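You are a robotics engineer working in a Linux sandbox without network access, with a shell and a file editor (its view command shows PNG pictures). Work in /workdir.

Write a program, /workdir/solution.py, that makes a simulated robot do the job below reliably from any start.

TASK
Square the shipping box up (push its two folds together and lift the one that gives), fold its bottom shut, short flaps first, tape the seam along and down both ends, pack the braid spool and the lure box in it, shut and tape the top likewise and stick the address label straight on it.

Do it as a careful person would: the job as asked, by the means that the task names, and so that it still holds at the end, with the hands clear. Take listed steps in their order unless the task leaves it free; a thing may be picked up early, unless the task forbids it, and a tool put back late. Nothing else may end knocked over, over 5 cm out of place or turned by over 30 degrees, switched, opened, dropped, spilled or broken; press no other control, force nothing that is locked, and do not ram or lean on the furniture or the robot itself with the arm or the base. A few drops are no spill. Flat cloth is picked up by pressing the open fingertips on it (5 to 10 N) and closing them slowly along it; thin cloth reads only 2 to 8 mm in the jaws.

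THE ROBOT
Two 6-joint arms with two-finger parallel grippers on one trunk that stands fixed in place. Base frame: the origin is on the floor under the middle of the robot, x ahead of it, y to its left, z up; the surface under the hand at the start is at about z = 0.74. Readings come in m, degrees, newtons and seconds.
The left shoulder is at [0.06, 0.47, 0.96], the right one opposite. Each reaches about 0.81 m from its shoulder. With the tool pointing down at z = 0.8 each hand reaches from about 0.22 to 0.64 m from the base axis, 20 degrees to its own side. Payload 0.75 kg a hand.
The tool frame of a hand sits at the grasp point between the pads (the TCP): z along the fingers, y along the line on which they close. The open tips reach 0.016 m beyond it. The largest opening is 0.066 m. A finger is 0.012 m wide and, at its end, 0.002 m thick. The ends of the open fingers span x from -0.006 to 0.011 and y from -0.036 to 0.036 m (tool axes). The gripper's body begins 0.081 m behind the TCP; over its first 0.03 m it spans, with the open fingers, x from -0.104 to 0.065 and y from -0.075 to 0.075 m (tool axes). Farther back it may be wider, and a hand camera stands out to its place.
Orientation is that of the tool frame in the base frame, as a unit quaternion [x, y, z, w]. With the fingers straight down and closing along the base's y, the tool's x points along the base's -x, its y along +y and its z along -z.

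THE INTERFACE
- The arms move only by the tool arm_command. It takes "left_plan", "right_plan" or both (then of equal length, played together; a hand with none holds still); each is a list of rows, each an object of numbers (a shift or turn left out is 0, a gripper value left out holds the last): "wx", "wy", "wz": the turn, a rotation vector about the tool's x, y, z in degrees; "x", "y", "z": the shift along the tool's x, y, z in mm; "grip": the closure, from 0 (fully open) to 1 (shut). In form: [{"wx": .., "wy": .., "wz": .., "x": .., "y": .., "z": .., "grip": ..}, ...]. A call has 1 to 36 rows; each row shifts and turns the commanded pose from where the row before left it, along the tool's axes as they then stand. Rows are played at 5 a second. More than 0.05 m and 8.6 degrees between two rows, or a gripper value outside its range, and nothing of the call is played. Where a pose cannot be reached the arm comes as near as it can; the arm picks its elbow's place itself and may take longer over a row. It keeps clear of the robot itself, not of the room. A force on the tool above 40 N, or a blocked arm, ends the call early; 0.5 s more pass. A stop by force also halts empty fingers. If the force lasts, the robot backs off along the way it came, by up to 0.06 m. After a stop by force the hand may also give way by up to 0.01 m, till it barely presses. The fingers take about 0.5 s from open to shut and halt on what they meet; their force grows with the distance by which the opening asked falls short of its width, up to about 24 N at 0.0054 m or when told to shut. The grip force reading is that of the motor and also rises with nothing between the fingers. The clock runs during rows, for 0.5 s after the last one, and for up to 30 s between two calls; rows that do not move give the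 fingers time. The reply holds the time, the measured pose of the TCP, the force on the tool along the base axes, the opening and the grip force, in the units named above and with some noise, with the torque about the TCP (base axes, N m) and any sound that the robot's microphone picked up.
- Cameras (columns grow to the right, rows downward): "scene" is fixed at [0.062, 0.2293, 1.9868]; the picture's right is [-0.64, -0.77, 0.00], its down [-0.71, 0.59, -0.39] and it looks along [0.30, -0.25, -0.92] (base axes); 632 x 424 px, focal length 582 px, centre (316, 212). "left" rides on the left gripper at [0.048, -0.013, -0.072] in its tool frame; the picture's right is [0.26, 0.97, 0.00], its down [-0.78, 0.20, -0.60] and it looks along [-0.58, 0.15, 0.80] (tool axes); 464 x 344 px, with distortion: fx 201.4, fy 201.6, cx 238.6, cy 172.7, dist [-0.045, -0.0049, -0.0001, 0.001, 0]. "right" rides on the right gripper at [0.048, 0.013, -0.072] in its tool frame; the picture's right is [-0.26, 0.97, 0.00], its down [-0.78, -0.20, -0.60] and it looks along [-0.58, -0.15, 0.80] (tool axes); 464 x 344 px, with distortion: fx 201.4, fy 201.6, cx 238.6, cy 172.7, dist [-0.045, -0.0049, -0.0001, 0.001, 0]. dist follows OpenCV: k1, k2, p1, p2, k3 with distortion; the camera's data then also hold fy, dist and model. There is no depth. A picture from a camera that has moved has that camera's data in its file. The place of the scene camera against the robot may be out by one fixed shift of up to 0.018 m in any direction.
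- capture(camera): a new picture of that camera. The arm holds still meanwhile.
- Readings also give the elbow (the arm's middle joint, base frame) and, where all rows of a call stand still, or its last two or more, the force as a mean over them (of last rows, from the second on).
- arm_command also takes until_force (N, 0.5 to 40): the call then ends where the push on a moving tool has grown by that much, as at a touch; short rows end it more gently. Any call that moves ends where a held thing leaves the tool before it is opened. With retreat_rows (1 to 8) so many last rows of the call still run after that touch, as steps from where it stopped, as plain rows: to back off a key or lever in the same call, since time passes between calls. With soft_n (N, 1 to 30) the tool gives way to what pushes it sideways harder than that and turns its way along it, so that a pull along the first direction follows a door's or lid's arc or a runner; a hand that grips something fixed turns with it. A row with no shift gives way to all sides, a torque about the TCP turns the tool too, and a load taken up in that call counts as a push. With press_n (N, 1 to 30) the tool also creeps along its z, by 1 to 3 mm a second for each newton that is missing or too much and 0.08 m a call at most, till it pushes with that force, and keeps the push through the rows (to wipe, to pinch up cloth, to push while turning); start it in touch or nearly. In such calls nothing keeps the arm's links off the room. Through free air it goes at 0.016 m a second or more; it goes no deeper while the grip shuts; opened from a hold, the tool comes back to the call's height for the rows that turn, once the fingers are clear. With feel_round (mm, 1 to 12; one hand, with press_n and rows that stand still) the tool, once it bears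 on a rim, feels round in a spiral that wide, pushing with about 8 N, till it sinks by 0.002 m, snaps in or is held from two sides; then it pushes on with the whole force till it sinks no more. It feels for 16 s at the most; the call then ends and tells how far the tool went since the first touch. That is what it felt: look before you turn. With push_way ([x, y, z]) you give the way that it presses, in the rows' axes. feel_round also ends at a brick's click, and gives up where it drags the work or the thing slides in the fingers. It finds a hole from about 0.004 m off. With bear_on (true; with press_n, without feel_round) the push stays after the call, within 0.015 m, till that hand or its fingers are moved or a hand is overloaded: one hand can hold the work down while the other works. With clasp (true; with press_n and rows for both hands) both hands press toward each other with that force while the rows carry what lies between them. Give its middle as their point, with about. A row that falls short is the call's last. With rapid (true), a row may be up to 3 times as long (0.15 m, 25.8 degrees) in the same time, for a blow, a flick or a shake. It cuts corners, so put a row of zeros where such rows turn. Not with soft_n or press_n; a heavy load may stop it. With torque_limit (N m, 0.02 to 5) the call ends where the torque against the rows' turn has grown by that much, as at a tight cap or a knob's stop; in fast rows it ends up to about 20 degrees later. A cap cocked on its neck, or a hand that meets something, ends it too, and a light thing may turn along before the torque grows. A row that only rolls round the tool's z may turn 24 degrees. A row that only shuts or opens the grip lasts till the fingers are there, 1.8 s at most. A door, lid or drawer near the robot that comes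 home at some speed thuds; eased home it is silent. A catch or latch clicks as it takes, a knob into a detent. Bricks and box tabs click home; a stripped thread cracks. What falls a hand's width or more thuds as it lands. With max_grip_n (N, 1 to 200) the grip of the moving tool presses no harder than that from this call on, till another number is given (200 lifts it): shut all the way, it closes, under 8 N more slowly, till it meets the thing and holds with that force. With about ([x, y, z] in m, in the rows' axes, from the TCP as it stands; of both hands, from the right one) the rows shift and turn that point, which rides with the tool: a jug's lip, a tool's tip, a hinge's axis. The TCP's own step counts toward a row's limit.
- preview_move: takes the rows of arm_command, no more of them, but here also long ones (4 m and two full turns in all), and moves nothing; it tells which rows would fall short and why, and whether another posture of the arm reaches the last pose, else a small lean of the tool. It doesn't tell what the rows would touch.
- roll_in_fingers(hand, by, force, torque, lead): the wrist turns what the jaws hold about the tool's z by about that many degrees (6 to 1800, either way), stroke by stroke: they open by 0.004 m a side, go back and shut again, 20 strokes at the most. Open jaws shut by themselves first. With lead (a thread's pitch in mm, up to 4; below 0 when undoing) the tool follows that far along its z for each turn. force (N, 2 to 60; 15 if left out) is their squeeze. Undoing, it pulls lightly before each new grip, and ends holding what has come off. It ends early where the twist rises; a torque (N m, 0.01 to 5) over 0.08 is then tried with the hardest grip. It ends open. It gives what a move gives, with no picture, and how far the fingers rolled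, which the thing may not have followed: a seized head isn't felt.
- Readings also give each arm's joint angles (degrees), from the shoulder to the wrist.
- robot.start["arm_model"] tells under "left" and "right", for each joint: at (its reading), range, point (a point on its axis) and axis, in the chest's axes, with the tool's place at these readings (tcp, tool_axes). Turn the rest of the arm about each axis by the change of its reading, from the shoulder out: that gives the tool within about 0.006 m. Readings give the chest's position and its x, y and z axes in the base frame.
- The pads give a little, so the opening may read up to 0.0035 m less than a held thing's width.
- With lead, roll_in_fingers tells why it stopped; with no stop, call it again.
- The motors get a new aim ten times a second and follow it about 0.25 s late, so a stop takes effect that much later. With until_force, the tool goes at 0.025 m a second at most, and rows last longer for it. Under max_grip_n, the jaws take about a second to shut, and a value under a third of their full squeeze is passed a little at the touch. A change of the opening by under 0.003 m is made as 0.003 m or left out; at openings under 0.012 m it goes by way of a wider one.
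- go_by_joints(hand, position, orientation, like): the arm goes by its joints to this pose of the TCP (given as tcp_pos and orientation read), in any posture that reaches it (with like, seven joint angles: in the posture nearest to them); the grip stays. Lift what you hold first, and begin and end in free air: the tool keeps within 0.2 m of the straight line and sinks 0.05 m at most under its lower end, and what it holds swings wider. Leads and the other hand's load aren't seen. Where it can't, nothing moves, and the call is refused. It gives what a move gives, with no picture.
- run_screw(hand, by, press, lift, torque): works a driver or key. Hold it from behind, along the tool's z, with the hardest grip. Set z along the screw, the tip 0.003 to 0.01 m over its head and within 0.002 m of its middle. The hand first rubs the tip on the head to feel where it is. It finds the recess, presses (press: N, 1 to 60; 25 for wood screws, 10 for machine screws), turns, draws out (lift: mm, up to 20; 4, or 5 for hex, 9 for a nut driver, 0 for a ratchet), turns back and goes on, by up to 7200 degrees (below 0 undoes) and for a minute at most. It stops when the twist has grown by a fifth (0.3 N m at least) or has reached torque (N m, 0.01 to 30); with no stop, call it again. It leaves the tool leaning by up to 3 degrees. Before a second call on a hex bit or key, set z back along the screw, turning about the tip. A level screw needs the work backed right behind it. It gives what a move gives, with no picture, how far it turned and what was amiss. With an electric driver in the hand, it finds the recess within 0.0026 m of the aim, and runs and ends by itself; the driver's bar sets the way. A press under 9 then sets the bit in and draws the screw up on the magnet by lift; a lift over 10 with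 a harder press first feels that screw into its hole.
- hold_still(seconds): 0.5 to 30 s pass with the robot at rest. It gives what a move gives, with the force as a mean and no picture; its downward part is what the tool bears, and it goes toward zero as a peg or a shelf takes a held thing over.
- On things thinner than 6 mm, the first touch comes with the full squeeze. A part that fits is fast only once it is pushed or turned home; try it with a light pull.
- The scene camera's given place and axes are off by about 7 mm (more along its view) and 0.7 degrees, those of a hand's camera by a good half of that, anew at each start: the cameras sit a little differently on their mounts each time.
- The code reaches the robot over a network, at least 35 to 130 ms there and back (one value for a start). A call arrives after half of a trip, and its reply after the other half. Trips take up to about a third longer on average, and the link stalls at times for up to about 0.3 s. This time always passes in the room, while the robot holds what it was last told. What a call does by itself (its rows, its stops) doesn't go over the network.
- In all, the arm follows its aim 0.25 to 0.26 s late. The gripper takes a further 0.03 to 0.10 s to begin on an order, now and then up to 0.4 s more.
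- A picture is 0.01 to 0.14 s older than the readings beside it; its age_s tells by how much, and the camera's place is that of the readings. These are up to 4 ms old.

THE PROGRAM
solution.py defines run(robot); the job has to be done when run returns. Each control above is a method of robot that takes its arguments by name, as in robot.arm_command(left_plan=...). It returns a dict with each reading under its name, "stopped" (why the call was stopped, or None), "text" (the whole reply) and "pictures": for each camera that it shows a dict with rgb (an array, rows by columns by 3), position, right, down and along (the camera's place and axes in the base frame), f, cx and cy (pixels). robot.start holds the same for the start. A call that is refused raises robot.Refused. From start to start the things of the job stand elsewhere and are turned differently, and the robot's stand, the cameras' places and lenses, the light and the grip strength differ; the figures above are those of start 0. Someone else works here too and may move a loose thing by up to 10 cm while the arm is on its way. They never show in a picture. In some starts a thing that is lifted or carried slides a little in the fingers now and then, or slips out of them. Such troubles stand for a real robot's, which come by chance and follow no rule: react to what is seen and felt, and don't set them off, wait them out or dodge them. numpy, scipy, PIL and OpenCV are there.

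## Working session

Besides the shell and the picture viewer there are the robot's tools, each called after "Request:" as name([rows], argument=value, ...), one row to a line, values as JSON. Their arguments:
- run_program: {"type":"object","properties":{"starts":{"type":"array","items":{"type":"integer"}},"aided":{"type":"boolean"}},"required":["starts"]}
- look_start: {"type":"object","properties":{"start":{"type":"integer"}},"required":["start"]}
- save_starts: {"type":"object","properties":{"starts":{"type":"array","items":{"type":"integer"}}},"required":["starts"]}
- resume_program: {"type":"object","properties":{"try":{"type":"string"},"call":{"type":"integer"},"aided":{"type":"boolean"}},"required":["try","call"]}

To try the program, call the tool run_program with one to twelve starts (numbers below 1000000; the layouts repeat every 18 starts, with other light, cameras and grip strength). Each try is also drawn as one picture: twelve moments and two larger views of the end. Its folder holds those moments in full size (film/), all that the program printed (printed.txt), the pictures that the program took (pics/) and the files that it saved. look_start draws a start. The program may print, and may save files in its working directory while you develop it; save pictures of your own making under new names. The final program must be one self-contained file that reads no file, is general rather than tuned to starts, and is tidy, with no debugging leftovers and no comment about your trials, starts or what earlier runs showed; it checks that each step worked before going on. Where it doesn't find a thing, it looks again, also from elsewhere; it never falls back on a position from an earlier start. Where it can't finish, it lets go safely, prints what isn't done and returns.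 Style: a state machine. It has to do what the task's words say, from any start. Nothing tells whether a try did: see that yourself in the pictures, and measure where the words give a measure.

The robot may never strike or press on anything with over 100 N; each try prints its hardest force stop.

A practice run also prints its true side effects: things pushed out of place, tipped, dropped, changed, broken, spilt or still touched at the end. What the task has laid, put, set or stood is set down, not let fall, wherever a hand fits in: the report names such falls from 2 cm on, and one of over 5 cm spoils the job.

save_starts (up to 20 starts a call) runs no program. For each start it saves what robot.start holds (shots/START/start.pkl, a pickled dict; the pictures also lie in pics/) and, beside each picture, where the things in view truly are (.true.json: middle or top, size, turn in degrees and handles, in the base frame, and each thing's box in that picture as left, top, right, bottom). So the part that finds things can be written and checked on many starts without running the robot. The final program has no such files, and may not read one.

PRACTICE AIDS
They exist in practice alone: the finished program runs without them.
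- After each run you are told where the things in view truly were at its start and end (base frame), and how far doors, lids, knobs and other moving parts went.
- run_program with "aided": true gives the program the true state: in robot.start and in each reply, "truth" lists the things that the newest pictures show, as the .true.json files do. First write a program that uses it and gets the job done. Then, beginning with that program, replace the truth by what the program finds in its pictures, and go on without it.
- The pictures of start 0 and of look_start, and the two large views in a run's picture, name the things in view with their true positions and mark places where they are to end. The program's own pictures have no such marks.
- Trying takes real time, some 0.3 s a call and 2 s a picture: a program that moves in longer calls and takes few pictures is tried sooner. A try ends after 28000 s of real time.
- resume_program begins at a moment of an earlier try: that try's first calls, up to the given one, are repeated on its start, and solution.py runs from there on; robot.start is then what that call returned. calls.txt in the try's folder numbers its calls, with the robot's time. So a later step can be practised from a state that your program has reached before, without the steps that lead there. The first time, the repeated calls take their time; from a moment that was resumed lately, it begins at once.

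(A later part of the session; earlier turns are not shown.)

Request:
run_program(starts=[4,5,6,8,9,10,12,13,17], aided=true)

```text
start 4: the program ran to its end; ended at 805 s after 335 calls; force stops 0; side effects: none; picture: runs/096_start4/film.png
truly, at the start (base frame, m): shipping box middle [0.45, -0.09, 0.742], turned -90.0 degrees; braid spool middle [0.41, 0.085, 0.76], turned -173.0 degrees; shipping box inside top [0.405, -0.09, 0.828], turned -90.0 degrees; lure box middle [0.389, 0.234, 0.757], turned -20.0 degrees; address label middle [0.57, 0.14, 0.815], turned -90.0 degrees; shipping box front bottom flap middle [0.356, -0.09, 0.742], turned to 0.0 degrees (shut 90.0, open 0.0); shipping box left bottom flap middle [0.36, -0.055, 0.749], turned to 0.0 degrees (shut 90.0, open 0.0); shipping box back bottom flap middle [0.356, -0.26, 0.752], turned to 0.0 degrees (shut 90.0, open 0.0); shipping box left wall middle [0.45, -0.055, 0.749], turned to 2.0 degrees (shut 90.0, open 0.0); shipping box back wall middle [0.45, -0.26, 0.752], turned to 178.0 degrees (shut 90.0, open 0.0); label feeder middle [0.596, 0.14, 0.777], turned -90.0 degrees; shipping box left top flap middle [0.54, -0.055, 0.749], turned to 0.0 degrees (shut 90.0, open 0.0); shipping box front top flap middle [0.544, -0.09, 0.742], turned to 0.0 degrees (shut 90.0, open 0.0); shipping box back top flap middle [0.544, -0.26, 0.752], turned to 0.0 degrees (shut 90.0, open 0.0); black crank grip middle [0.48, 0.485, 0.766], turned -90.0 degrees; gold cap nut middle [0.55, 0.5, 0.757], turned -90.0 degrees
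truly, at the end (base frame, m): shipping box middle [0.421, -0.003, 0.876], turned 144.0 degrees; braid spool middle [0.41, 0.085, 0.76], turned -173.0 degrees; shipping box inside top [0.37, -0.073, 0.921], turned 144.0 degrees; lure box middle [0.389, 0.234, 0.757], turned -20.0 degrees; address label middle [0.57, 0.14, 0.815], turned -90.0 degrees; black crank grip middle [0.48, 0.485, 0.766], turned -90.0 degrees; red tape gun middle [0.47, -0.494, 0.769], turned 9.0 degrees; flanged drag sleeve middle [0.48, 0.57, 0.759], turned -90.0 degrees; gold cap nut middle [0.55, 0.5, 0.757], turned -90.0 degrees; black drag washer middle [0.55, 0.57, 0.759], turned -90.0 degrees; parts board middle [0.555, 0.585, 0.751], turned -90.0 degrees; shipping box back wall middle [0.314, -0.139, 0.876], turned to 92.2 degrees (shut 90.0, open 0.0); crank arm middle [0.623, 0.51, 0.772], turned 180.0 degrees; shipping box back bottom flap middle [0.339, -0.104, 0.927], turned to 90.2 degrees (shut 90.0, open 0.0); shipping box left bottom flap middle [0.432, -0.116, 0.923], turned to 90.0 degrees (shut 90.0, open 0.0)
truly, parts that move: shipping box front bottom flap turns from 90 (shut) to 0 (open) degrees: 0 at the start, -11.3 to 90.3 on the way, 90.3 at the end; shipping box left bottom flap turns from 90 (shut) to 0 (open) degrees: 0 at the start, 0 to 144.1 on the way, 90 at the end; shipping box back bottom flap turns from 90 (shut) to 0 (open) degrees: 0 at the start, -50.6 to 90.3 on the way, 90.2 at the end; shipping box left wall turns from 90 (shut) to 0 (open) degrees: 2 at the start, 2 to 135 on the way, 87.8 at the end; shipping box back wall turns from 90 (shut) to 0 (open) degrees: 178 at the start, 45 to 178 on the way, 92.2 at the end; shipping box left top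 flap turns from 90 (shut) to 0 (open) degrees: 0 at the start, -0.1 to 0 on the way, -0.1 at the end; shipping box front top flap turns from 90 (shut) to 0 (open) degrees: 0 at the start, -0.8 to 6.1 on the way, 0.2 at the end; shipping box back top flap turns from 90 (shut) to 0 (open) degrees: 0 at the start, -1.4 to 1.7 on the way, 1 at the end
Trouble in turn_over: a pose was out of reach
Trouble in turn_over: a pose was out of reach
Trouble in turn_over: a pose was out of reach
Trouble in turn_over: a pose was out of reach
Trouble in turn_over: a pose was out of reach
Trouble in turn_over: a pose was out of reach
Trouble in turn_over: a pose was out of reach
Not done: pack the box, fold the top shut, tape the top, stick the label on

start 5: the program ran to its end; ended at 889 s after 386 calls; force stops 0; side effects: none; picture: runs/096_start5/film.png
truly, at the start (base frame, m): shipping box middle [0.385, -0.166, 0.742], turned -77.0 degrees; braid spool middle [0.399, 0.04, 0.76], turned 93.0 degrees; shipping box inside top [0.341, -0.176, 0.828], turned -77.0 degrees; lure box middle [0.338, 0.146, 0.757], turned -33.0 degrees; address label middle [0.56, 0.111, 0.815], turned -92.0 degrees; shipping box left bottom flap middle [0.289, -0.152, 0.749], turned to 0.0 degrees (shut 90.0, open 0.0); shipping box front bottom flap middle [0.293, -0.187, 0.742], turned to 0.0 degrees (shut 90.0, open 0.0); shipping box left wall middle [0.377, -0.132, 0.749], turned to 2.0 degrees (shut 90.0, open 0.0); shipping box back bottom flap middle [0.331, -0.353, 0.752], turned to 0.0 degrees (shut 90.0, open 0.0); shipping box left top flap middle [0.464, -0.112, 0.749], turned to 0.0 degrees (shut 90.0, open 0.0); shipping box front top flap middle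 [0.476, -0.145, 0.742], turned to 0.0 degrees (shut 90.0, open 0.0); shipping box back wall middle [0.423, -0.332, 0.752], turned to 178.0 degrees (shut 90.0, open 0.0); shipping box back top flap middle [0.514, -0.311, 0.752], turned to 0.0 degrees (shut 90.0, open 0.0); label feeder middle [0.586, 0.11, 0.777], turned -92.0 degrees
truly, at the end (base frame, m): shipping box middle [0.397, 0.005, 0.876], turned 147.0 degrees; braid spool middle [0.399, 0.04, 0.76], turned 93.0 degrees; shipping box inside top [0.349, -0.068, 0.921], turned 147.0 degrees; lure box middle [0.338, 0.146, 0.757], turned -33.0 degrees; address label middle [0.56, 0.111, 0.815], turned -92.0 degrees; black crank grip middle [0.43, 0.435, 0.766], turned -90.0 degrees; flanged drag sleeve middle [0.43, 0.52, 0.759], turned -90.0 degrees; red tape gun middle [0.425, -0.549, 0.769], turned 4.0 degrees; gold cap nut middle [0.5, 0.45, 0.757], turned -90.0 degrees; black drag washer middle [0.5, 0.52, 0.759], turned -90.0 degrees; parts board middle [0.505, 0.535, 0.751], turned -90.0 degrees; crank arm middle [0.573, 0.46, 0.772], turned 180.0 degrees; shipping box back wall middle [0.296, -0.137, 0.876], turned to 92.2 degrees (shut 90.0, open 0.0); shipping box back bottom flap middle [0.32, -0.101, 0.927], turned to 90.2 degrees (shut 90.0, open 0.0)
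truly, parts that move: shipping box left bottom flap turns from 90 (shut) to 0 (open) degrees: 0 at the start, -1.3 to 144.3 on the way, 90 at the end; shipping box front bottom flap turns from 90 (shut) to 0 (open) degrees: 0 at the start, -10.9 to 90.3 on the way, 90.3 at the end; shipping box left wall turns from 90 (shut) to 0 (open) degrees: 2 at the start, 2 to 135 on the way, 87.8 at the end; shipping box back bottom flap turns from 90 (shut) to 0 (open) degrees: 0 at the start, -52.6 to 90.3 on the way, 90.2 at the end; shipping box left top flap turns from 90 (shut) to 0 (open) degrees: 0 at the start, -0.1 to 0.2 on the way, -0.1 at the end; shipping box front top flap turns from 90 (shut) to 0 (open) degrees: 0 at the start, -1.2 to 8 on the way, 0.3 at the end; shipping box back wall turns from 90 (shut) to 0 (open) degrees: 178 at the start, 45 to 178 on the way, 92.2 at the end; shipping box back top flap turns from 90 (shut) to 0 (open) degrees: 0 at the start, -2.8 to 1.7 on the way, 0.9 at the end
Trouble in pinch_flap: a pose was out of reach
Trouble in turn_over: a pose was out of reach
Trouble in turn_over: a pose was out of reach
Trouble in turn_over: a pose was out of reach
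Trouble in turn_over: a pose was out of reach
Trouble in turn_over: a pose was out of reach
Trouble in turn_over: a pose was out of reach
Trouble in turn_over: a pose was out of reach
Not done: pack the box, fold the top shut, tape the top, stick the label on

start 6: the program ran to its end; ended at 825 s after 341 calls; force stops 0; side effects: none; picture: runs/096_start6/film.png
truly, at the start (base frame, m): shipping box middle [0.329, -0.102, 0.742], turned -75.0 degrees; braid spool middle [0.303, 0.188, 0.76], turned 84.0 degrees; shipping box inside top [0.286, -0.114, 0.828], turned -75.0 degrees; lure box middle [0.405, 0.12, 0.757], turned -109.0 degrees; address label middle [0.552, 0.164, 0.815], turned -93.0 degrees; label feeder middle [0.578, 0.163, 0.777], turned -93.0 degrees; shipping box left top flap middle [0.407, -0.045, 0.749], turned to 0.0 degrees (shut 90.0, open 0.0); shipping box left wall middle [0.32, -0.069, 0.749], turned to 2.0 degrees (shut 90.0, open 0.0); shipping box front top flap middle [0.42, -0.078, 0.742], turned to 0.0 degrees (shut 90.0, open 0.0); shipping box left bottom flap middle [0.233, -0.092, 0.749], turned to 0.0 degrees (shut 90.0, open 0.0); shipping box front bottom flap middle [0.239, -0.127, 0.742], turned to 0.0 degrees (shut 90.0, open 0.0); shipping box back bottom flap middle [0.283, -0.291, 0.752], turned to 0.0 degrees (shut 90.0, open 0.0); shipping box back wall middle [0.374, -0.266, 0.752], turned to 178.0 degrees (shut 90.0, open 0.0); black crank grip middle [0.43, 0.485, 0.766], turned -90.0 degrees; shipping box back top flap middle [0.464, -0.242, 0.752], turned to 0.0 degrees (shut 90.0, open 0.0); gold cap nut middle [0.5, 0.5, 0.757], turned -90.0 degrees
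truly, at the end (base frame, m): shipping box middle [0.436, -0.031, 0.876], turned 143.0 degrees; braid spool middle [0.303, 0.188, 0.76], turned 84.0 degrees; shipping box inside top [0.383, -0.1, 0.921], turned 143.0 degrees; lure box middle [0.405, 0.12, 0.757], turned -109.0 degrees; address label middle [0.552, 0.164, 0.815], turned -93.0 degrees; black crank grip middle [0.43, 0.485, 0.766], turned -90.0 degrees; red tape gun middle [0.43, -0.535, 0.769], turned -1.0 degrees; gold cap nut middle [0.5, 0.5, 0.757], turned -90.0 degrees; parts board middle [0.505, 0.585, 0.751], turned -90.0 degrees; crank arm middle [0.573, 0.51, 0.772], turned 180.0 degrees; shipping box back wall middle [0.326, -0.166, 0.876], turned to 91.9 degrees (shut 90.0, open 0.0); shipping box back bottom flap middle [0.352, -0.132, 0.927], turned to 90.2 degrees (shut 90.0, open 0.0); shipping box left bottom flap middle [0.444, -0.146, 0.923], turned to 90.0 degrees (shut 90.0, open 0.0); shipping box left wall middle [0.477, -0.173, 0.876], turned to 88.1 degrees (shut 90.0, open 0.0)
truly, parts that move: shipping box left top flap turns from 90 (shut) to 0 (open) degrees: 0 at the start, -0.1 to 0 on the way, -0.1 at the end; shipping box left wall turns from 90 (shut) to 0 (open) degrees: 2 at the start, 2 to 135 on the way, 88.1 at the end; shipping box front top flap turns from 90 (shut) to 0 (open) degrees: 0 at the start, -1.2 to 6.5 on the way, 0.3 at the end; shipping box left bottom flap turns from 90 (shut) to 0 (open) degrees: 0 at the start, 0 to 143.8 on the way, 90 at the end; shipping box front bottom flap turns from 90 (shut) to 0 (open) degrees: 0 at the start, -10.4 to 90.3 on the way, 90.3 at the end; shipping box back bottom flap turns from 90 (shut) to 0 (open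) degrees: 0 at the start, -54.8 to 90.3 on the way, 90.2 at the end; shipping box back wall turns from 90 (shut) to 0 (open) degrees: 178 at the start, 45 to 178 on the way, 91.9 at the end; shipping box back top flap turns from 90 (shut) to 0 (open) degrees: 0 at the start, -1.4 to 2.7 on the way, 1.3 at the end
Trouble in turn_over: a pose was out of reach
Trouble in turn_over: a pose was out of reach
Trouble in turn_over: a pose was out of reach
Trouble in turn_over: a pose was out of reach
Trouble in turn_over: a pose was out of reach
Trouble in turn_over: a pose was out of reach
Trouble in turn_over: a pose was out of reach
Not done: pack the box, fold the top shut, tape the top, stick the label on

start 8: the program ran to its end; ended at 899 s after 405 calls; force stops 0; side effects: none; picture: runs/096_start8/film.png
truly, at the start (base frame, m): shipping box middle [0.45, -0.14, 0.742], turned -90.0 degrees; braid spool middle [0.464, 0.036, 0.76], turned 100.0 degrees; shipping box inside top [0.405, -0.14, 0.828], turned -90.0 degrees; lure box middle [0.363, 0.125, 0.757], turned -11.0 degrees; address label middle [0.57, 0.09, 0.815], turned -90.0 degrees; shipping box back bottom flap middle [0.356, -0.31, 0.752], turned to 0.0 degrees (shut 90.0, open 0.0); shipping box back wall middle [0.45, -0.31, 0.752], turned to 178.0 degrees (shut 90.0, open 0.0); shipping box right bottom flap middle [0.36, -0.345, 0.745], turned to -0.0 degrees (shut 90.0, open 0.0); shipping box front bottom flap middle [0.356, -0.14, 0.742], turned to 0.0 degrees (shut 90.0, open 0.0); shipping box right wall middle [0.45, -0.345, 0.745], turned to 2.0 degrees (shut 90.0, open 0.0); shipping box left bottom flap middle [0.36, -0.105, 0.749], turned to 0.0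 degrees (shut 90.0, open 0.0); shipping box left wall middle [0.45, -0.105, 0.749], turned to 2.0 degrees (shut 90.0, open 0.0); label feeder middle [0.596, 0.09, 0.777], turned -90.0 degrees; shipping box back top flap middle [0.544, -0.31, 0.752], turned to 0.0 degrees (shut 90.0, open 0.0); shipping box right top flap middle [0.54, -0.345, 0.745], turned to -0.0 degrees (shut 90.0, open 0.0); shipping box front top flap middle [0.544, -0.14, 0.742], turned to 0.0 degrees (shut 90.0, open 0.0)
truly, at the end (base frame, m): shipping box middle [0.445, -0.039, 0.876], turned 143.0 degrees; braid spool middle [0.464, 0.036, 0.76], turned 100.0 degrees; shipping box inside top [0.394, -0.109, 0.921], turned 143.0 degrees; lure box middle [0.363, 0.125, 0.757], turned -11.0 degrees; address label middle [0.57, 0.09, 0.815], turned -90.0 degrees; red tape gun middle [0.464, -0.543, 0.769], turned 10.0 degrees; shipping box back wall middle [0.338, -0.176, 0.876], turned to 91.9 degrees (shut 90.0, open 0.0); shipping box back bottom flap middle [0.363, -0.141, 0.927], turned to 90.2 degrees (shut 90.0, open 0.0); shipping box left bottom flap middle [0.455, -0.153, 0.923], turned to 90.0 degrees (shut 90.0, open 0.0); shipping box left wall middle [0.489, -0.18, 0.876], turned to 88.1 degrees (shut 90.0, open 0.0)
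truly, parts that move: shipping box back bottom flap turns from 90 (shut) to 0 (open) degrees: 0 at the start, -58.6 to 90.3 on the way, 90.2 at the end; shipping box back wall turns from 90 (shut) to 0 (open) degrees: 178 at the start, 45 to 178 on the way, 91.9 at the end; shipping box right bottom flap turns from 90 (shut) to 0 (open) degrees: -0 at the start, -0.1 to 142.5 on the way, 90 at the end; shipping box front bottom flap turns from 90 (shut) to 0 (open) degrees: 0 at the start, -11.1 to 90.3 on the way, 90.3 at the end; shipping box right wall turns from 90 (shut) to 0 (open) degrees: 2 at the start, 2 to 135 on the way, 88.1 at the end; shipping box left bottom flap turns from 90 (shut) to 0 (open) degrees: 0 at the start, 0 to 143.9 on the way, 90 at the end; shipping box left wall turns from 90 (shut) to 0 (open) degrees: 2 at the start, 2 to 135 on the way, 88.1 at the end; shipping box back top flap turns from 90 (shut) to 0 (open) degrees: 0 at the start, -1.9 to 3 on the way, 1.2 at the end
Trouble in pinch_flap: a pose was out of reach
Trouble in turn_over: a pose was out of reach
Trouble in turn_over: a pose was out of reach
Trouble in turn_over: a pose was out of reach
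Trouble in turn_over: a pose was out of reach
Trouble in turn_over: a pose was out of reach
Trouble in turn_over: a pose was out of reach
Trouble in turn_over: a pose was out of reach
Not done: pack the box, fold the top shut, tape the top, stick the label on

start 9: the program ran to its end; ended at 1210 s after 598 calls; force stops 2, the hardest at 40 N; side effects: none; picture: runs/096_start9/film.png
truly, at the start (base frame, m): shipping box middle [0.342, -0.052, 0.742], turned -74.0 degrees; braid spool middle [0.404, 0.209, 0.76], turned 34.0 degrees; shipping box inside top [0.299, -0.065, 0.828], turned -74.0 degrees; lure box middle [0.3, 0.275, 0.757], turned 68.0 degrees; address label middle [0.563, 0.175, 0.815], turned -92.0 degrees; shipping box left wall middle [0.332, -0.019, 0.749], turned to 2.0 degrees (shut 90.0, open 0.0); shipping box left top flap middle [0.418, 0.006, 0.749], turned to 0.0 degrees (shut 90.0, open 0.0); shipping box left bottom flap middle [0.246, -0.044, 0.749], turned to 0.0 degrees (shut 90.0, open 0.0); shipping box front top flap middle [0.432, -0.026, 0.742], turned to 0.0 degrees (shut 90.0, open 0.0); shipping box front bottom flap middle [0.252, -0.078, 0.742], turned to 0.0 degrees (shut 90.0, open 0.0); shipping box back wall middle [0.389, -0.216, 0.752], turned to 178.0 degrees (shut 90.0, open 0.0); label feeder middle [0.589, 0.174, 0.777], turned -92.0 degrees; shipping box back top flap middle [0.479, -0.19, 0.752], turned to 0.0 degrees (shut 90.0, open 0.0); shipping box back bottom flap middle [0.299, -0.242, 0.752], turned to 0.0 degrees (shut 90.0, open 0.0); black crank grip middle [0.43, 0.535, 0.766], turned -90.0 degrees; red tape gun middle [0.417, -0.408, 0.769], turned 4.0 degrees
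truly, at the end (base frame, m): shipping box middle [0.462, 0.047, 0.792], turned -62.0 degrees; lure box middle [0.413, -0.047, 0.765], turned 28.0 degrees; address label middle [0.563, 0.175, 0.815], turned -92.0 degrees; black crank grip middle [0.43, 0.535, 0.766], turned -90.0 degrees; red tape gun middle [0.425, -0.414, 0.769], turned -3.0 degrees; gold cap nut middle [0.5, 0.55, 0.757], turned -90.0 degrees; flanged drag sleeve middle [0.43, 0.62, 0.759], turned -90.0 degrees; black drag washer middle [0.5, 0.62, 0.759], turned -90.0 degrees; shipping box left wall middle [0.329, 0.111, 0.792], turned to 88.7 degrees (shut 90.0, open 0.0); shipping box left top flap middle [0.35, 0.074, 0.84], turned to 88.4 degrees (shut 90.0, open 0.0); crank arm middle [0.573, 0.56, 0.772], turned 180.0 degrees; parts board middle [0.505, 0.635, 0.751], turned -90.0 degrees; shipping box front top flap middle [0.432, 0.03, 0.869], turned to 53.4 degrees (shut 90.0, open 0.0)
truly, parts that move: shipping box left wall turns from 90 (shut) to 0 (open) degrees: 2 at the start, 2 to 135 on the way, 88.7 at the end; shipping box left top flap turns from 90 (shut) to 0 (open) degrees: 0 at the start, -0.2 to 142.9 on the way, 88.4 at the end; shipping box left bottom flap turns from 90 (shut) to 0 (open) degrees: 0 at the start, 0 to 144.3 on the way, 89.7 at the end; shipping box front top flap turns from 90 (shut) to 0 (open) degrees: 0 at the start, -1.6 to 90.4 on the way, 53.4 at the end; shipping box front bottom flap turns from 90 (shut) to 0 (open) degrees: 0 at the start, -10.3 to 90.3 on the way, 90 at the end; shipping box back wall turns from 90 (shut) to 0 (open) degrees: 178 at the start, 45 to 178 on the way, 91.3 at the end; shipping box back top flap turns from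 90 (shut) to 0 (open) degrees: 0 at the start, -2 to 90.3 on the way, 42.3 at the end; shipping box back bottom flap turns from 90 (shut) to 0 (open) degrees: 0 at the start, -53.8 to 90.3 on the way, 90 at the end
Trouble in finish_tape: stopped in row 7 (right hand): the arm was blocked; the commanded pose is now the measured one
Trouble in recover: stopped in row 8 (left hand): the arm was blocked (hand on the other arm); the commanded pose is now the measured one
Trouble in recover: stopped in row 8 (left hand): the arm was blocked (hand on the other arm); the commanded pose is now the measured one
Trouble in recover: stopped in row 10 (left hand): the force on the tool passed its limit at 40 N (the readings are from after the stop) (hand on the other arm); the commanded pose is now the measured one
Trouble in finish_tape: stopped in row 7 (right hand): the arm was blocked; the commanded pose is now the measured one
Trouble in recover: stopped in row 9 (left hand): the arm was blocked (hand on the other arm); the commanded pose is now the measured one
Trouble in recover: stopped in row 9 (left hand): the arm was blocked (hand on the other arm); the commanded pose is now the measured one
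Trouble in recover: stopped in row 9 (left hand): the force on the tool passed its limit at 40 N (the readings are from after the stop) (hand on the other arm); the commanded pose is now the measured one
Not done: tape the top, stick the label on

start 10: the program ran to its end; ended at 941 s after 378 calls; force stops 1, the hardest at 44 N; side effects: none; picture: runs/096_start10/film.png
truly, at the start (base frame, m): shipping box middle [0.379, -0.121, 0.742], turned -81.0 degrees; braid spool middle [0.368, 0.204, 0.76], turned 61.0 degrees; shipping box inside top [0.335, -0.128, 0.828], turned -81.0 degrees; lure box middle [0.349, 0.106, 0.757], turned -4.0 degrees; address label middle [0.513, 0.147, 0.815], turned -73.0 degrees; shipping box left bottom flap middle [0.285, -0.1, 0.749], turned to 0.0 degrees (shut 90.0, open 0.0); label feeder middle [0.538, 0.154, 0.777], turned -73.0 degrees; shipping box left wall middle [0.374, -0.087, 0.749], turned to 2.0 degrees (shut 90.0, open 0.0); shipping box front bottom flap middle [0.287, -0.136, 0.742], turned to 0.0 degrees (shut 90.0, open 0.0); shipping box left top flap middle [0.463, -0.073, 0.749], turned to 0.0 degrees (shut 90.0, open 0.0); shipping box back bottom flap middle [0.313, -0.304, 0.752], turned to 0.0 degrees (shut 90.0, open 0.0); shipping box back wall middle [0.405, -0.289, 0.752], turned to 178.0 degrees (shut 90.0, open 0.0); shipping box front top flap middle [0.472, -0.107, 0.742], turned to 0.0 degrees (shut 90.0, open 0.0); shipping box back top flap middle [0.498, -0.275, 0.752], turned to 0.0 degrees (shut 90.0, open 0.0); leaflet middle [0.712, -0.171, 0.873], turned -89.0 degrees
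truly, at the end (base frame, m): shipping box middle [0.461, -0.032, 0.876], turned 141.0 degrees; braid spool middle [0.368, 0.204, 0.76], turned 61.0 degrees; shipping box inside top [0.407, -0.1, 0.921], turned 141.0 degrees; lure box middle [0.349, 0.106, 0.757], turned -4.0 degrees; address label middle [0.513, 0.147, 0.815], turned -73.0 degrees; black crank grip middle [0.43, 0.485, 0.766], turned -90.0 degrees; flanged drag sleeve middle [0.43, 0.57, 0.759], turned -90.0 degrees; gold cap nut middle [0.5, 0.5, 0.757], turned -90.0 degrees; red tape gun middle [0.487, -0.5, 0.769], turned 11.0 degrees; black drag washer middle [0.5, 0.57, 0.759], turned -90.0 degrees; parts board middle [0.505, 0.585, 0.751], turned -90.0 degrees; crank arm middle [0.573, 0.51, 0.772], turned -180.0 degrees; shipping box back wall middle [0.348, -0.163, 0.876], turned to 92.3 degrees (shut 90.0, open 0.0); shipping box back bottom flap middle [0.375, -0.13, 0.927], turned to 90.3 degrees (shut 90.0, open 0.0); label feeder middle [0.538, 0.154, 0.777], turned -73.0 degrees; shipping box left bottom flap middle [0.467, -0.145, 0.923], turned to 90.0 degrees (shut 90.0, open 0.0)
truly, parts that move: shipping box left bottom flap turns from 90 (shut) to 0 (open) degrees: 0 at the start, 0 to 144.1 on the way, 90 at the end; shipping box left wall turns from 90 (shut) to 0 (open) degrees: 2 at the start, 2 to 135 on the way, 87.7 at the end; shipping box front bottom flap turns from 90 (shut) to 0 (open) degrees: 0 at the start, -10.8 to 90.3 on the way, 90.2 at the end; shipping box left top flap turns from 90 (shut) to 0 (open) degrees: 0 at the start, -0.1 to 0 on the way, -0.1 at the end; shipping box back bottom flap turns from 90 (shut) to 0 (open) degrees: 0 at the start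, -49 to 90.3 on the way, 90.3 at the end; shipping box back wall turns from 90 (shut) to 0 (open) degrees: 178 at the start, 45 to 178 on the way, 92.3 at the end; shipping box front top flap turns from 90 (shut) to 0 (open) degrees: 0 at the start, -0.6 to 11.3 on the way, 0.9 at the end; shipping box back top flap turns from 90 (shut) to 0 (open) degrees: 0 at the start, -9.9 to 3.3 on the way, -1 at the end
Trouble in turn_over: a pose was out of reach
Trouble in turn_over: a pose was out of reach
Trouble in turn_over: a pose was out of reach
Trouble in turn_over: a pose was out of reach
Trouble in turn_over: a pose was out of reach
Trouble in turn_over: a pose was out of reach
Trouble in place_box: stopped in row 1 (right hand): the force on the tool passed its limit at 44 N (the readings are from after the stop); the commanded pose is now the measured one
Trouble in turn_over: a pose was out of reach
Not done: pack the box, fold the top shut, tape the top, stick the label on

start 12: the program ran to its end; ended at 440 s after 170 calls; force stops 0; side effects: none; picture: runs/096_start12/film.png
truly, at the start (base frame, m): shipping box middle [0.401, -0.121, 0.742], turned -77.0 degrees; braid spool middle [0.388, 0.063, 0.76], turned -5.0 degrees; shipping box inside top [0.357, -0.131, 0.828], turned -77.0 degrees; lure box middle [0.528, 0.182, 0.757], turned -97.0 degrees; address label middle [0.654, 0.146, 0.815], turned -72.0 degrees; shipping box front bottom flap middle [0.309, -0.143, 0.742], turned to 0.0 degrees (shut 90.0, open 0.0); shipping box back wall middle [0.44, -0.286, 0.752], turned to 178.0 degrees (shut 90.0, open 0.0); shipping box left bottom flap middle [0.305, -0.108, 0.749], turned to 0.0 degrees (shut 90.0,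 open 0.0); shipping box back bottom flap middle [0.349, -0.308, 0.752], turned to 0.0 degrees (shut 90.0, open 0.0); shipping box left wall middle [0.392, -0.087, 0.749], turned to 2.0 degrees (shut 90.0, open 0.0); shipping box front top flap middle [0.492, -0.099, 0.742], turned to 0.0 degrees (shut 90.0, open 0.0); shipping box left top flap middle [0.48, -0.066, 0.749], turned to 0.0 degrees (shut 90.0, open 0.0); shipping box back top flap middle [0.531, -0.265, 0.752], turned to 0.0 degrees (shut 90.0, open 0.0); leaflet middle [0.79, -0.16, 0.873], turned -99.0 degrees; label feeder middle [0.678, 0.154, 0.777], turned -72.0 degrees
truly, at the end (base frame, m): shipping box middle [0.44, -0.04, 0.876], turned 145.0 degrees; braid spool middle [0.388, 0.063, 0.76], turned -5.0 degrees; shipping box inside top [0.39, -0.111, 0.921], turned 145.0 degrees; lure box middle [0.528, 0.182, 0.757], turned -97.0 degrees; address label middle [0.654, 0.146, 0.815], turned -72.0 degrees; shipping box back bottom flap middle [0.324, -0.196, 0.965], turned to -29.0 degrees (shut 90.0, open 0.0); black crank grip middle [0.53, 0.485, 0.766], turned -90.0 degrees; shipping box back wall middle [0.336, -0.179, 0.876], turned to 91.6 degrees (shut 90.0, open 0.0); shipping box left bottom flap middle [0.488, -0.18, 0.966], turned to 0.0 degrees (shut 90.0, open 0.0); flanged drag sleeve middle [0.53, 0.57, 0.759], turned -90.0 degrees; gold cap nut middle [0.6, 0.5, 0.757], turned -90.0 degrees; shipping box left wall middle [0.488, -0.18, 0.876], turned to 88.4 degrees (shut 90.0, open 0.0); black drag washer middle [0.6, 0.57, 0.759], turned -90.0 degrees
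truly, parts that move: shipping box front bottom flap turns from 90 (shut) to 0 (open) degrees: 0 at the start, -9.1 to 0.1 on the way, -1.4 at the end; shipping box back wall turns from 90 (shut) to 0 (open) degrees: 178 at the start, 45 to 178 on the way, 91.6 at the end; shipping box left bottom flap turns from 90 (shut) to 0 (open) degrees: 0 at the start, 0 to 0 on the way, 0 at the end; shipping box back bottom flap turns from 90 (shut) to 0 (open) degrees: 0 at the start, -49.7 to 0 on the way, -29 at the end; shipping box left wall turns from 90 (shut) to 0 (open) degrees: 2 at the start, 2 to 135 on the way, 88.4 at the end; shipping box front top flap turns from 90 (shut) to 0 (open) degrees: 0 at the start, 0 to 3.9 on the way, 1.6 at the end; shipping box left top flap turns from 90 (shut) to 0 (open) degrees: 0 at the start, -0.1 to 0 on the way, -0.1 at the end; shipping box back top flap turns from 90 (shut) to 0 (open) degrees: 0 at the start, 0 to 0.1 on the way, 0.1 at the end
Trouble in fold_short_flaps: the box is not seen
Trouble in fold_short_flaps: the box is not seen
Trouble in fold_short_flaps: the box is not seen
Trouble in fold_short_flaps: the box is not seen
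Trouble in fold_short_flaps: the box is not seen
Trouble in fold_short_flaps: the box is not seen
Trouble in fold_short_flaps: the box is not seen
Not done: fold the bottom shut, tape the bottom, pack the box, fold the top shut, tape the top, stick the label on

start 13: the program ran to its end; ended at 1041 s after 450 calls; force stops 0; side effects: none; picture: runs/096_start13/film.png
truly, at the start (base frame, m): braid spool middle [0.429, 0.101, 0.76], turned 48.0 degrees; shipping box inside top [0.414, -0.137, 0.828], turned -84.0 degrees; lure box middle [0.316, 0.144, 0.757], turned 75.0 degrees; address label middle [0.55, 0.08, 0.815], turned -87.0 degrees; shipping box left bottom flap middle [0.366, -0.107, 0.749], turned to 0.0 degrees (shut 90.0, open 0.0); shipping box front bottom flap middle [0.365, -0.142, 0.742], turned to 0.0 degrees (shut 90.0, open 0.0); shipping box left wall middle [0.455, -0.097, 0.749], turned to 2.0 degrees (shut 90.0, open 0.0); shipping box back bottom flap middle [0.383, -0.311, 0.752], turned to 0.0 degrees (shut 90.0, open 0.0); shipping box back wall middle [0.476, -0.301, 0.752], turned to 178.0 degrees (shut 90.0, open 0.0); shipping box left top flap middle [0.545, -0.088, 0.749], turned to 0.0 degrees (shut 90.0, open 0.0); shipping box front top flap middle [0.552, -0.123, 0.742], turned to 0.0 degrees (shut 90.0, open 0.0); shipping box back top flap middle [0.569, -0.292, 0.752], turned to 0.0 degrees (shut 90.0, open 0.0); label feeder middle [0.576, 0.081, 0.777], turned -87.0 degrees; leaflet middle [0.75, -0.236, 0.873], turned -99.0 degrees; red tape gun middle [0.441, -0.52, 0.769], turned 15.0 degrees
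truly, at the end (base frame, m): shipping box middle [0.418, -0.033, 0.876], turned 148.0 degrees; braid spool middle [0.429, 0.101, 0.76], turned 48.0 degrees; shipping box inside top [0.372, -0.106, 0.921], turned 148.0 degrees; lure box middle [0.316, 0.144, 0.757], turned 75.0 degrees; address label middle [0.55, 0.08, 0.815], turned -87.0 degrees; black crank grip middle [0.48, 0.435, 0.766], turned -90.0 degrees; red tape gun middle [0.443, -0.521, 0.769], turned 15.0 degrees; gold cap nut middle [0.55, 0.45, 0.757], turned -90.0 degrees; shipping box back wall middle [0.321, -0.176, 0.876], turned to 92.3 degrees (shut 90.0, open 0.0); shipping box back bottom flap middle [0.343, -0.14, 0.927], turned to 90.3 degrees (shut 90.0, open 0.0); parts board middle [0.555, 0.535, 0.751], turned -90.0 degrees; shipping box left bottom flap middle [0.437, -0.145, 0.923], turned to 90.0 degrees (shut 90.0, open 0.0); crank arm middle [0.623, 0.46, 0.772], turned 180.0 degrees; shipping box left wall middle [0.473, -0.169, 0.876], turned to 87.7 degrees (shut 90.0, open 0.0)
truly, parts that move: shipping box left bottom flap turns from 90 (shut) to 0 (open) degrees: 0 at the start, 0 to 144.2 on the way, 90 at the end; shipping box front bottom flap turns from 90 (shut) to 0 (open) degrees: 0 at the start, -12.7 to 90.3 on the way, 90.3 at the end; shipping box left wall turns from 90 (shut) to 0 (open) degrees: 2 at the start, 2 to 135 on the way, 87.7 at the end; shipping box back bottom flap turns from 90 (shut) to 0 (open) degrees: 0 at the start, -50.2 to 90.3 on the way, 90.3 at the end; shipping box back wall turns from 90 (shut) to 0 (open) degrees: 178 at the start, 45 to 178 on the way, 92.3 at the end; shipping box left top flap turns from 90 (shut) to 0 (open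) degrees: 0 at the start, -3.4 to 0 on the way, -1.2 at the end; shipping box front top flap turns from 90 (shut) to 0 (open) degrees: 0 at the start, -1 to 10.1 on the way, 1.3 at the end; shipping box back top flap turns from 90 (shut) to 0 (open) degrees: 0 at the start, -8 to 3.1 on the way, 1.1 at the end
Trouble in turn_over: a pose was out of reach
Trouble in turn_over: a pose was out of reach
Trouble in turn_over: a pose was out of reach
Not done: pack the box, fold the top shut, tape the top, stick the label on

start 17: the program ran to its end; ended at 419 s after 170 calls; force stops 0; side effects: none; picture: runs/096_start17/film.png
truly, at the start (base frame, m): shipping box middle [0.447, -0.12, 0.742], turned -83.0 degrees; braid spool middle [0.433, 0.094, 0.76], turned -19.0 degrees; shipping box inside top [0.402, -0.125, 0.828], turned -83.0 degrees; lure box middle [0.399, 0.208, 0.757], turned 146.0 degrees; address label middle [0.59, 0.139, 0.815], turned -88.0 degrees; shipping box back bottom flap middle [0.373, -0.3, 0.752], turned to 0.0 degrees (shut 90.0, open 0.0); shipping box front bottom flap middle [0.353, -0.131, 0.742], turned to 0.0 degrees (shut 90.0, open 0.0); shipping box left bottom flap middle [0.353, -0.096, 0.749], turned to 0.0 degrees (shut 90.0, open 0.0); shipping box back wall middle [0.466, -0.289, 0.752], turned to 178.0 degrees (shut 90.0, open 0.0); shipping box left wall middle [0.443, -0.085, 0.749], turned to 2.0 degrees (shut 90.0, open 0.0); shipping box back top flap middle [0.559, -0.278, 0.752], turned to 0.0 degrees (shut 90.0, open 0.0); shipping box front top flap middle [0.54, -0.11, 0.742], turned to 0.0 degrees (shut 90.0, open 0.0); shipping box left top flap middle [0.532, -0.075,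 0.749], turned to 0.0 degrees (shut 90.0, open 0.0); label feeder middle [0.616, 0.14, 0.777], turned -88.0 degrees; red tape gun middle [0.545, -0.488, 0.769], turned 20.0 degrees
truly, at the end (base frame, m): shipping box middle [0.448, -0.035, 0.876], turned 140.0 degrees; braid spool middle [0.433, 0.094, 0.76], turned -19.0 degrees; shipping box inside top [0.392, -0.101, 0.921], turned 140.0 degrees; lure box middle [0.399, 0.208, 0.757], turned 146.0 degrees; address label middle [0.59, 0.139, 0.815], turned -88.0 degrees; black crank grip middle [0.53, 0.485, 0.766], turned -90.0 degrees; shipping box back bottom flap middle [0.353, -0.137, 0.953], turned to 53.4 degrees (shut 90.0, open 0.0); red tape gun middle [0.545, -0.488, 0.769], turned 20.0 degrees; shipping box back wall middle [0.331, -0.163, 0.876], turned to 92.2 degrees (shut 90.0, open 0.0); gold cap nut middle [0.6, 0.5, 0.757], turned -90.0 degrees; shipping box left bottom flap middle [0.45, -0.149, 0.924], turned to 88.9 degrees (shut 90.0, open 0.0); shipping box left wall middle [0.482, -0.178, 0.876], turned to 87.8 degrees (shut 90.0, open 0.0)
truly, parts that move: shipping box back bottom flap turns from 90 (shut) to 0 (open) degrees: 0 at the start, -49.5 to 90.3 on the way, 53.4 at the end; shipping box front bottom flap turns from 90 (shut) to 0 (open) degrees: 0 at the start, -11.2 to 90.3 on the way, 53.4 at the end; shipping box left bottom flap turns from 90 (shut) to 0 (open) degrees: 0 at the start, 0 to 144.1 on the way, 88.9 at the end; shipping box back wall turns from 90 (shut) to 0 (open) degrees: 178 at the start, 45 to 178 on the way, 92.2 at the end; shipping box left wall turns from 90 (shut) to 0 (open) degrees: 2 at the start, 2 to 135 on the way, 87.8 at the end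; shipping box back top flap turns from 90 (shut) to 0 (open) degrees: 0 at the start, -1.1 to 3.4 on the way, 1.3 at the end; shipping box front top flap turns from 90 (shut) to 0 (open) degrees: 0 at the start, 0 to 6.2 on the way, 1.8 at the end; shipping box left top flap turns from 90 (shut) to 0 (open) degrees: 0 at the start, -0.1 to 0 on the way, -0.1 at the end
Not done: tape the bottom, pack the box, fold the top shut, tape the top, stick the label on
```

```bash
cd /workdir; dev/S 96
```

```text
4: Su0 PlBl44 HoFl55 PiFl67 LiBl72 TaFrFl76 OpBo82 ChSq89 (LIMl-4) FoShFl93 (LIMr-3) FoLoFl103 ChFl142 FeGu143 StTa156 FiTa183 (LIMr-4) (LIMr-3) ReGu211 ChGu224 ChTa226 TuOv232 (#236None ["right hand out of reach, approached as far as the arm can: ro) (TROUBLE in turn_over) Re236 FiBo240 TuOv246 (#250None ["right hand out of reach, approached as far as the arm can: ro) (TROUBLE in turn_over) Re250 FiBo254 TuOv260 (#264None ["right hand out of reach, approached as far as the arm can: ro) (TROUBLE in turn_over) Re264 FiBo268 TuOv274 (#278None ["right hand out of reach, approached as far as the arm can: ro) (TROUBLE in turn_over) Re278 FiBo282 TuOv288 (#292None ["right hand out of reach, approached as far as the arm can: ro) (TROUBLE in turn_over) Re292 FiBo296 TuOv302 (#306None ["right hand out of reach, approached as far as the arm can: ro) (TROUBLE in turn_over) Re306 FiBo310 TuOv316 (#320None ["right hand out of reach, approached as far as the arm can: ro) (TROUBLE in turn_over) Re320 FiBo324 Re330 Le334 #335 | rn_over: a pose was out of reach Trouble in turn_over: a pose was out of reach Trouble in turn_over: a pose was out of reach Not done: pack the box, fold the top shut, tape the top, stick the label on
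5: Su0 PlBl44 HoFl58 HoFl70 HoFl82 PiFl94 (#99None ["right hand out of reach, approached as far as the arm can: ro) (TROUBLE in pinch_flap) Re99 PlBl105 HoFl118 PiFl130 LiBl135 TaFrFl140 OpBo146 ChSq153 (LIMl-3) FoShFl157 (LIMr-4) FoLoFl167 ChFl206 FeGu207 StTa218 FiTa242 (LIMr-3) ReGu270 ChGu283 ChTa285 TuOv291 (#296None ["right hand out of reach, approached as far as the arm can: ro) (TROUBLE in turn_over) Re296 FiBo300 TuOv306 (#310None ["right hand out of reach, approached as far as the arm can: ro) (TROUBLE in turn_over) Re310 FiBo314 TuOv320 (#324None ["right hand out of reach, approached as far as the arm can: ro) (TROUBLE in turn_over) Re324 FiBo328 TuOv334 (#338None ["right hand out of reach, approached as far as the arm can: ro) (TROUBLE in turn_over) Re338 FiBo342 TuOv348 (#352None ["right hand out of reach, approached as far as the arm can: ro) (TROUBLE in turn_over) Re352 FiBo356 TuOv362 (#366None ["right hand out of reach, approached as far as the arm can: ro) (TROUBLE in turn_over) Re366 FiBo370 TuOv376 (#380None ["right hand out of reach, approached as far as the arm can: ro) (TROUBLE in turn_over) Re380 Le384 #386 | rn_over: a pose was out of reach Trouble in turn_over: a pose was out of reach Trouble in turn_over: a pose was out of reach Not done: pack the box, fold the top shut, tape the top, stick the label on
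6: Su0 PlBl44 HoFl61 PiFl73 LiBl78 TaFrFl83 OpBo89 ChSq96 (LIMl-3) FoShFl100 FoLoFl110 ChFl149 FeGu150 (LIMr-4) StTa162 FiTa189 ReGu217 (LIMr-4) (LIMr-3) ChGu230 ChTa232 TuOv238 (#242None ["right hand out of reach, approached as far as the arm can: ro) (TROUBLE in turn_over) Re242 (LIMl-6) FiBo246 TuOv252 (#256None ["right hand out of reach, approached as far as the arm can: ro) (TROUBLE in turn_over) Re256 (LIMl-8) FiBo260 TuOv266 (#270None ["right hand out of reach, approached as far as the arm can: ro) (TROUBLE in turn_over) Re270 (LIMl-8) FiBo274 TuOv280 (#284None ["right hand out of reach, approached as far as the arm can: ro) (TROUBLE in turn_over) Re284 (LIMl-7) FiBo288 TuOv294 (#298None ["right hand out of reach, approached as far as the arm can: ro) (TROUBLE in turn_over) Re298 (LIMl-7) FiBo302 TuOv308 (#312None ["right hand out of reach, approached as far as the arm can: ro) (TROUBLE in turn_over) Re312 (LIMl-8) FiBo316 TuOv322 (#326None ["right hand out of reach, approached as far as the arm can: ro) (TROUBLE in turn_over) Re326 (LIMl-7) FiBo330 Re336 Le340 #341 | rn_over: a pose was out of reach Trouble in turn_over: a pose was out of reach Trouble in turn_over: a pose was out of reach Not done: pack the box, fold the top shut, tape the top, stick the label on
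8: Su0 PlBl44 HoFl55 PiFl67 HoFl73 PiFl85 HoFl91 PiFl102 HoFl108 PiFl120 (#125None ["right hand out of reach, approached as far as the arm can: ro) (TROUBLE in pinch_flap) Re125 PlBl131 HoFl144 PiFl155 LiBl160 TaFrFl165 OpBo171 ChSq178 (LIMl-3) FoShFl182 (LIMr-3) FoLoFl192 ChFl231 FeGu232 StTa244 FiTa268 ReGu296 ChGu309 ChTa311 TuOv317 (#321None ["right hand out of reach, approached as far as the arm can: ro) (TROUBLE in turn_over) Re321 (LIMl-10) FiBo325 TuOv331 (#334None ["right hand out of reach, approached as far as the arm can: ro) (TROUBLE in turn_over) Re334 (LIMl-10) FiBo338 TuOv344 (#347None ["right hand out of reach, approached as far as the arm can: ro) (TROUBLE in turn_over) Re347 (LIMl-12) FiBo351 TuOv357 (#360None ["right hand out of reach, approached as far as the arm can: ro) (TROUBLE in turn_over) Re360 (LIMl-10) FiBo364 TuOv370 (#373None ["right hand out of reach, approached as far as the arm can: ro) (TROUBLE in turn_over) Re373 (LIMl-10) FiBo377 TuOv383 (#386None ["right hand out of reach, approached as far as the arm can: ro) (TROUBLE in turn_over) Re386 (LIMl-10) FiBo390 TuOv396 (#399None ["right hand out of reach, approached as far as the arm can: ro) (TROUBLE in turn_over) Re399 (LIMl-10) Le403 #405 | rn_over: a pose was out of reach Trouble in turn_over: a pose was out of reach Trouble in turn_over: a pose was out of reach Not done: pack the box, fold the top shut, tape the top, stick the label on
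9: Su0 PlBl44 HoFl60 PiFl72 LiBl77 TaFrFl82 OpBo88 ChSq95 (LIMl-3) FoShFl99 (LIMr-3) FoLoFl109 ChFl148 FeGu149 (LIMr-4) StTa163 FiTa186 ReGu214 (LIMr-4) (LIMr-3) ChGu226 ChTa228 TuOv232 PlBo250 PiIt255 PlIt268 PiIt281 PlIt294 ShEn307 FoShFl311 FoShFl321 FoLoFl331 ChFl366 FeGu367 (LIMr-4) StTa381 FiTa404 (#412stopped in row 7 (right hand): the arm was blocked; the commanded po) (TROUBLE in finish_tape) Re412 (#413stopped in row 8 (left hand): the arm was blocked (hand on the other) (TROUBLE in recover) Re413 (#414stopped in row 8 (left hand): the arm was blocked (hand on the other) (TROUBLE in recover) Re414 (#415stopped in row 10 (left hand): the force on the tool passed its limi) (TROUBLE in recover) Re415 (LIMl-16) ReGu419 (LIMl-8) (LIMr-4) (LIMr-3) ChGu430 ChTa432 (T-100,0,Fa) (T-60,0,Fa) (T-20,0,Fa) (T20,0,Fa) (T60,0,Fa) (T100,0,Fa) (T-122,14,Fa) (T-122,30,Fa) (T-122,47,Fa) (T122,14,Fa) (T122,30,Fa) HoFl436 ChFl443 FeGu444 (LIMr-4) StTa457 FiTa480 (LIMr-9) (LIMr-21) (LIMr-3) (LIMr-29) (LIMr-3) (LIMr-21) ReGu508 (LIMr-9) (LIMr-4) (LIMr-3) ChGu520 ChTa522 (T-100,0,Fa) (T-60,0,Fa) (T-20,0,Fa) (T60,0,Fa) (T100,0,Fa) (T-122,14,N) (T-122,30,Fa) HoFl526 ChFl533 FeGu534 (LIMr-3) StTa547 FiTa570 (#578stopped in row 7 (right hand): the arm was blocked; the commanded po) (TROUBLE in finish_tape) Re578 (#579stopped in row 9 (left hand): the arm was blocked (hand on the other) (TROUBLE in recover) Re579 (#580stopped in row 9 (left hand): the arm was blocked (hand on the other) (TROUBLE in recover) Re580 (LIMl-3) (#581stopped in row 9 (left hand): the force on the tool passed its limit) (TROUBLE in recover) Re581 (LIMl-13) (LIMr-5) ReGu585 (LIMl-9) (LIMr-4) (LIMr-3) Le597 #598 | d): the force on the tool passed its limit at 40 N (the readings are from after the stop) (hand on the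 other arm); the commanded pose is now the measured one Not done: tape the top, stick the label on
10: Su0 PlBl44 HoFl59 PiFl71 LiBl76 TaFrFl80 OpBo86 ChSq93 (LIMl-3) FoShFl97 (LIMr-3) FoLoFl107 ChFl146 FeGu147 StTa159 FiTa183 ReGu211 ChGu224 ChTa226 TuOv232 (LIMl-4) (#236None ["right hand out of reach, approached as far as the arm can: ro) (TROUBLE in turn_over) Re236 (LIMl-11) FiBo240 TuOv246 (#250None ["right hand out of reach, approached as far as the arm can: ro) (TROUBLE in turn_over) Re250 (LIMl-15) FiBo254 TuOv260 (#264None ["right hand out of reach, approached as far as the arm can: ro) (TROUBLE in turn_over) Re264 (LIMl-14) FiBo268 TuOv274 (#278None ["right hand out of reach, approached as far as the arm can: ro) (TROUBLE in turn_over) Re278 (LIMl-11) FiBo282 TuOv288 (#292None ["right hand out of reach, approached as far as the arm can: ro) (TROUBLE in turn_over) Re292 (LIMl-12) FiBo296 TuOv302 (#306None ["right hand out of reach, approached as far as the arm can: ro) (TROUBLE in turn_over) Re306 (LIMl-14) FiBo310 PlBo316 PlBo325 PlBo334 PlBo343 (#350stopped in row 1 (right hand): the force on the tool passed its limi) (TROUBLE in place_box) Re350 (LIMl-18) FiBo354 TuOv359 (#363None ["right hand out of reach, approached as far as the arm can: ro) (TROUBLE in turn_over) Re363 (LIMl-12) FiBo367 Re373 Le377 #378 |  readings are from after the stop); the commanded pose is now the measured one Trouble in turn_over: a pose was out of reach Not done: pack the box, fold the top shut, tape the top, stick the label on
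12: Su0 PlBl44 HoFl57 PiFl69 LiBl74 TaFrFl78 OpBo84 ChSq91 (LIMl-3) FoShFl95 (LIMr-3) (TROUBLE in fold_short_flaps) Re97 (LIMr-19) (LIMr-3) ShEn101 FoShFl105 (LIMr-3) (TROUBLE in fold_short_flaps) Re107 (LIMr-19) ShEn111 FoShFl115 (LIMr-3) (TROUBLE in fold_short_flaps) Re117 (LIMr-19) (LIMr-3) ShEn121 FoShFl125 (LIMr-3) (TROUBLE in fold_short_flaps) Re127 (LIMr-19) ShEn131 FoShFl135 (LIMr-3) (TROUBLE in fold_short_flaps) Re137 (LIMr-19) ShEn141 FoShFl145 (LIMr-3) (TROUBLE in fold_short_flaps) Re147 (LIMr-19) (LIMr-3) ShEn151 FoShFl155 (LIMr-3) (TROUBLE in fold_short_flaps) Re157 (LIMr-19) ShEn161 Re165 Le169 #170 | old_short_flaps: the box is not seen Trouble in fold_short_flaps: the box is not seen Not done: fold the bottom shut, tape the bottom, pack the box, fold the top shut, tape the top, stick the label on
13: Su0 PlBl44 HoFl56 PiFl68 LiBl73 TaFrFl78 OpBo84 ChSq91 (LIMl-3) FoShFl95 (LIMl-4) (LIMl-11) FoShFl105 FoLoFl115 ChFl154 FeGu155 StTa168 FiTa195 ReGu223 ChGu236 ChTa238 (T-122,30,Fa) (T-122,47,Fa) HoFl244 ChFl251 FeGu252 StTa265 FiTa292 ReGu320 ChGu333 ChTa335 TuOv341 (#346None ["right hand out of reach, approached as far as the arm can: ro) (TROUBLE in turn_over) Re346 FiBo350 TuOv356 (#359None ["right hand out of reach, approached as far as the arm can: ro) (TROUBLE in turn_over) Re359 FiBo363 TuOv369 (#372None ["right hand out of reach, approached as far as the arm can: ro) (TROUBLE in turn_over) Re372 FiBo376 PlBo382 PlBo391 PlBo400 PlBo409 PlBo418 PlBo427 PlBo436 Re445 (LIMl-23) Le449 #450 | rn_over: a pose was out of reach Trouble in turn_over: a pose was out of reach Trouble in turn_over: a pose was out of reach Not done: pack the box, fold the top shut, tape the top, stick the label on
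17: Su0 PlBl44 HoFl56 PiFl68 LiBl73 TaFrFl77 OpBo83 ChSq90 (LIMl-3) FoShFl94 (LIMr-3) FoLoFl104 ChFl143 FeGu144 FeGu147 FeGu150 (LIMr-3) FeGu153 FeGu156 FeGu159 (LIMr-3) FeGu162 Re165 Le169 #170 | Not done: tape the bottom, pack the box, fold the top shut, tape the top, stick the label on
```

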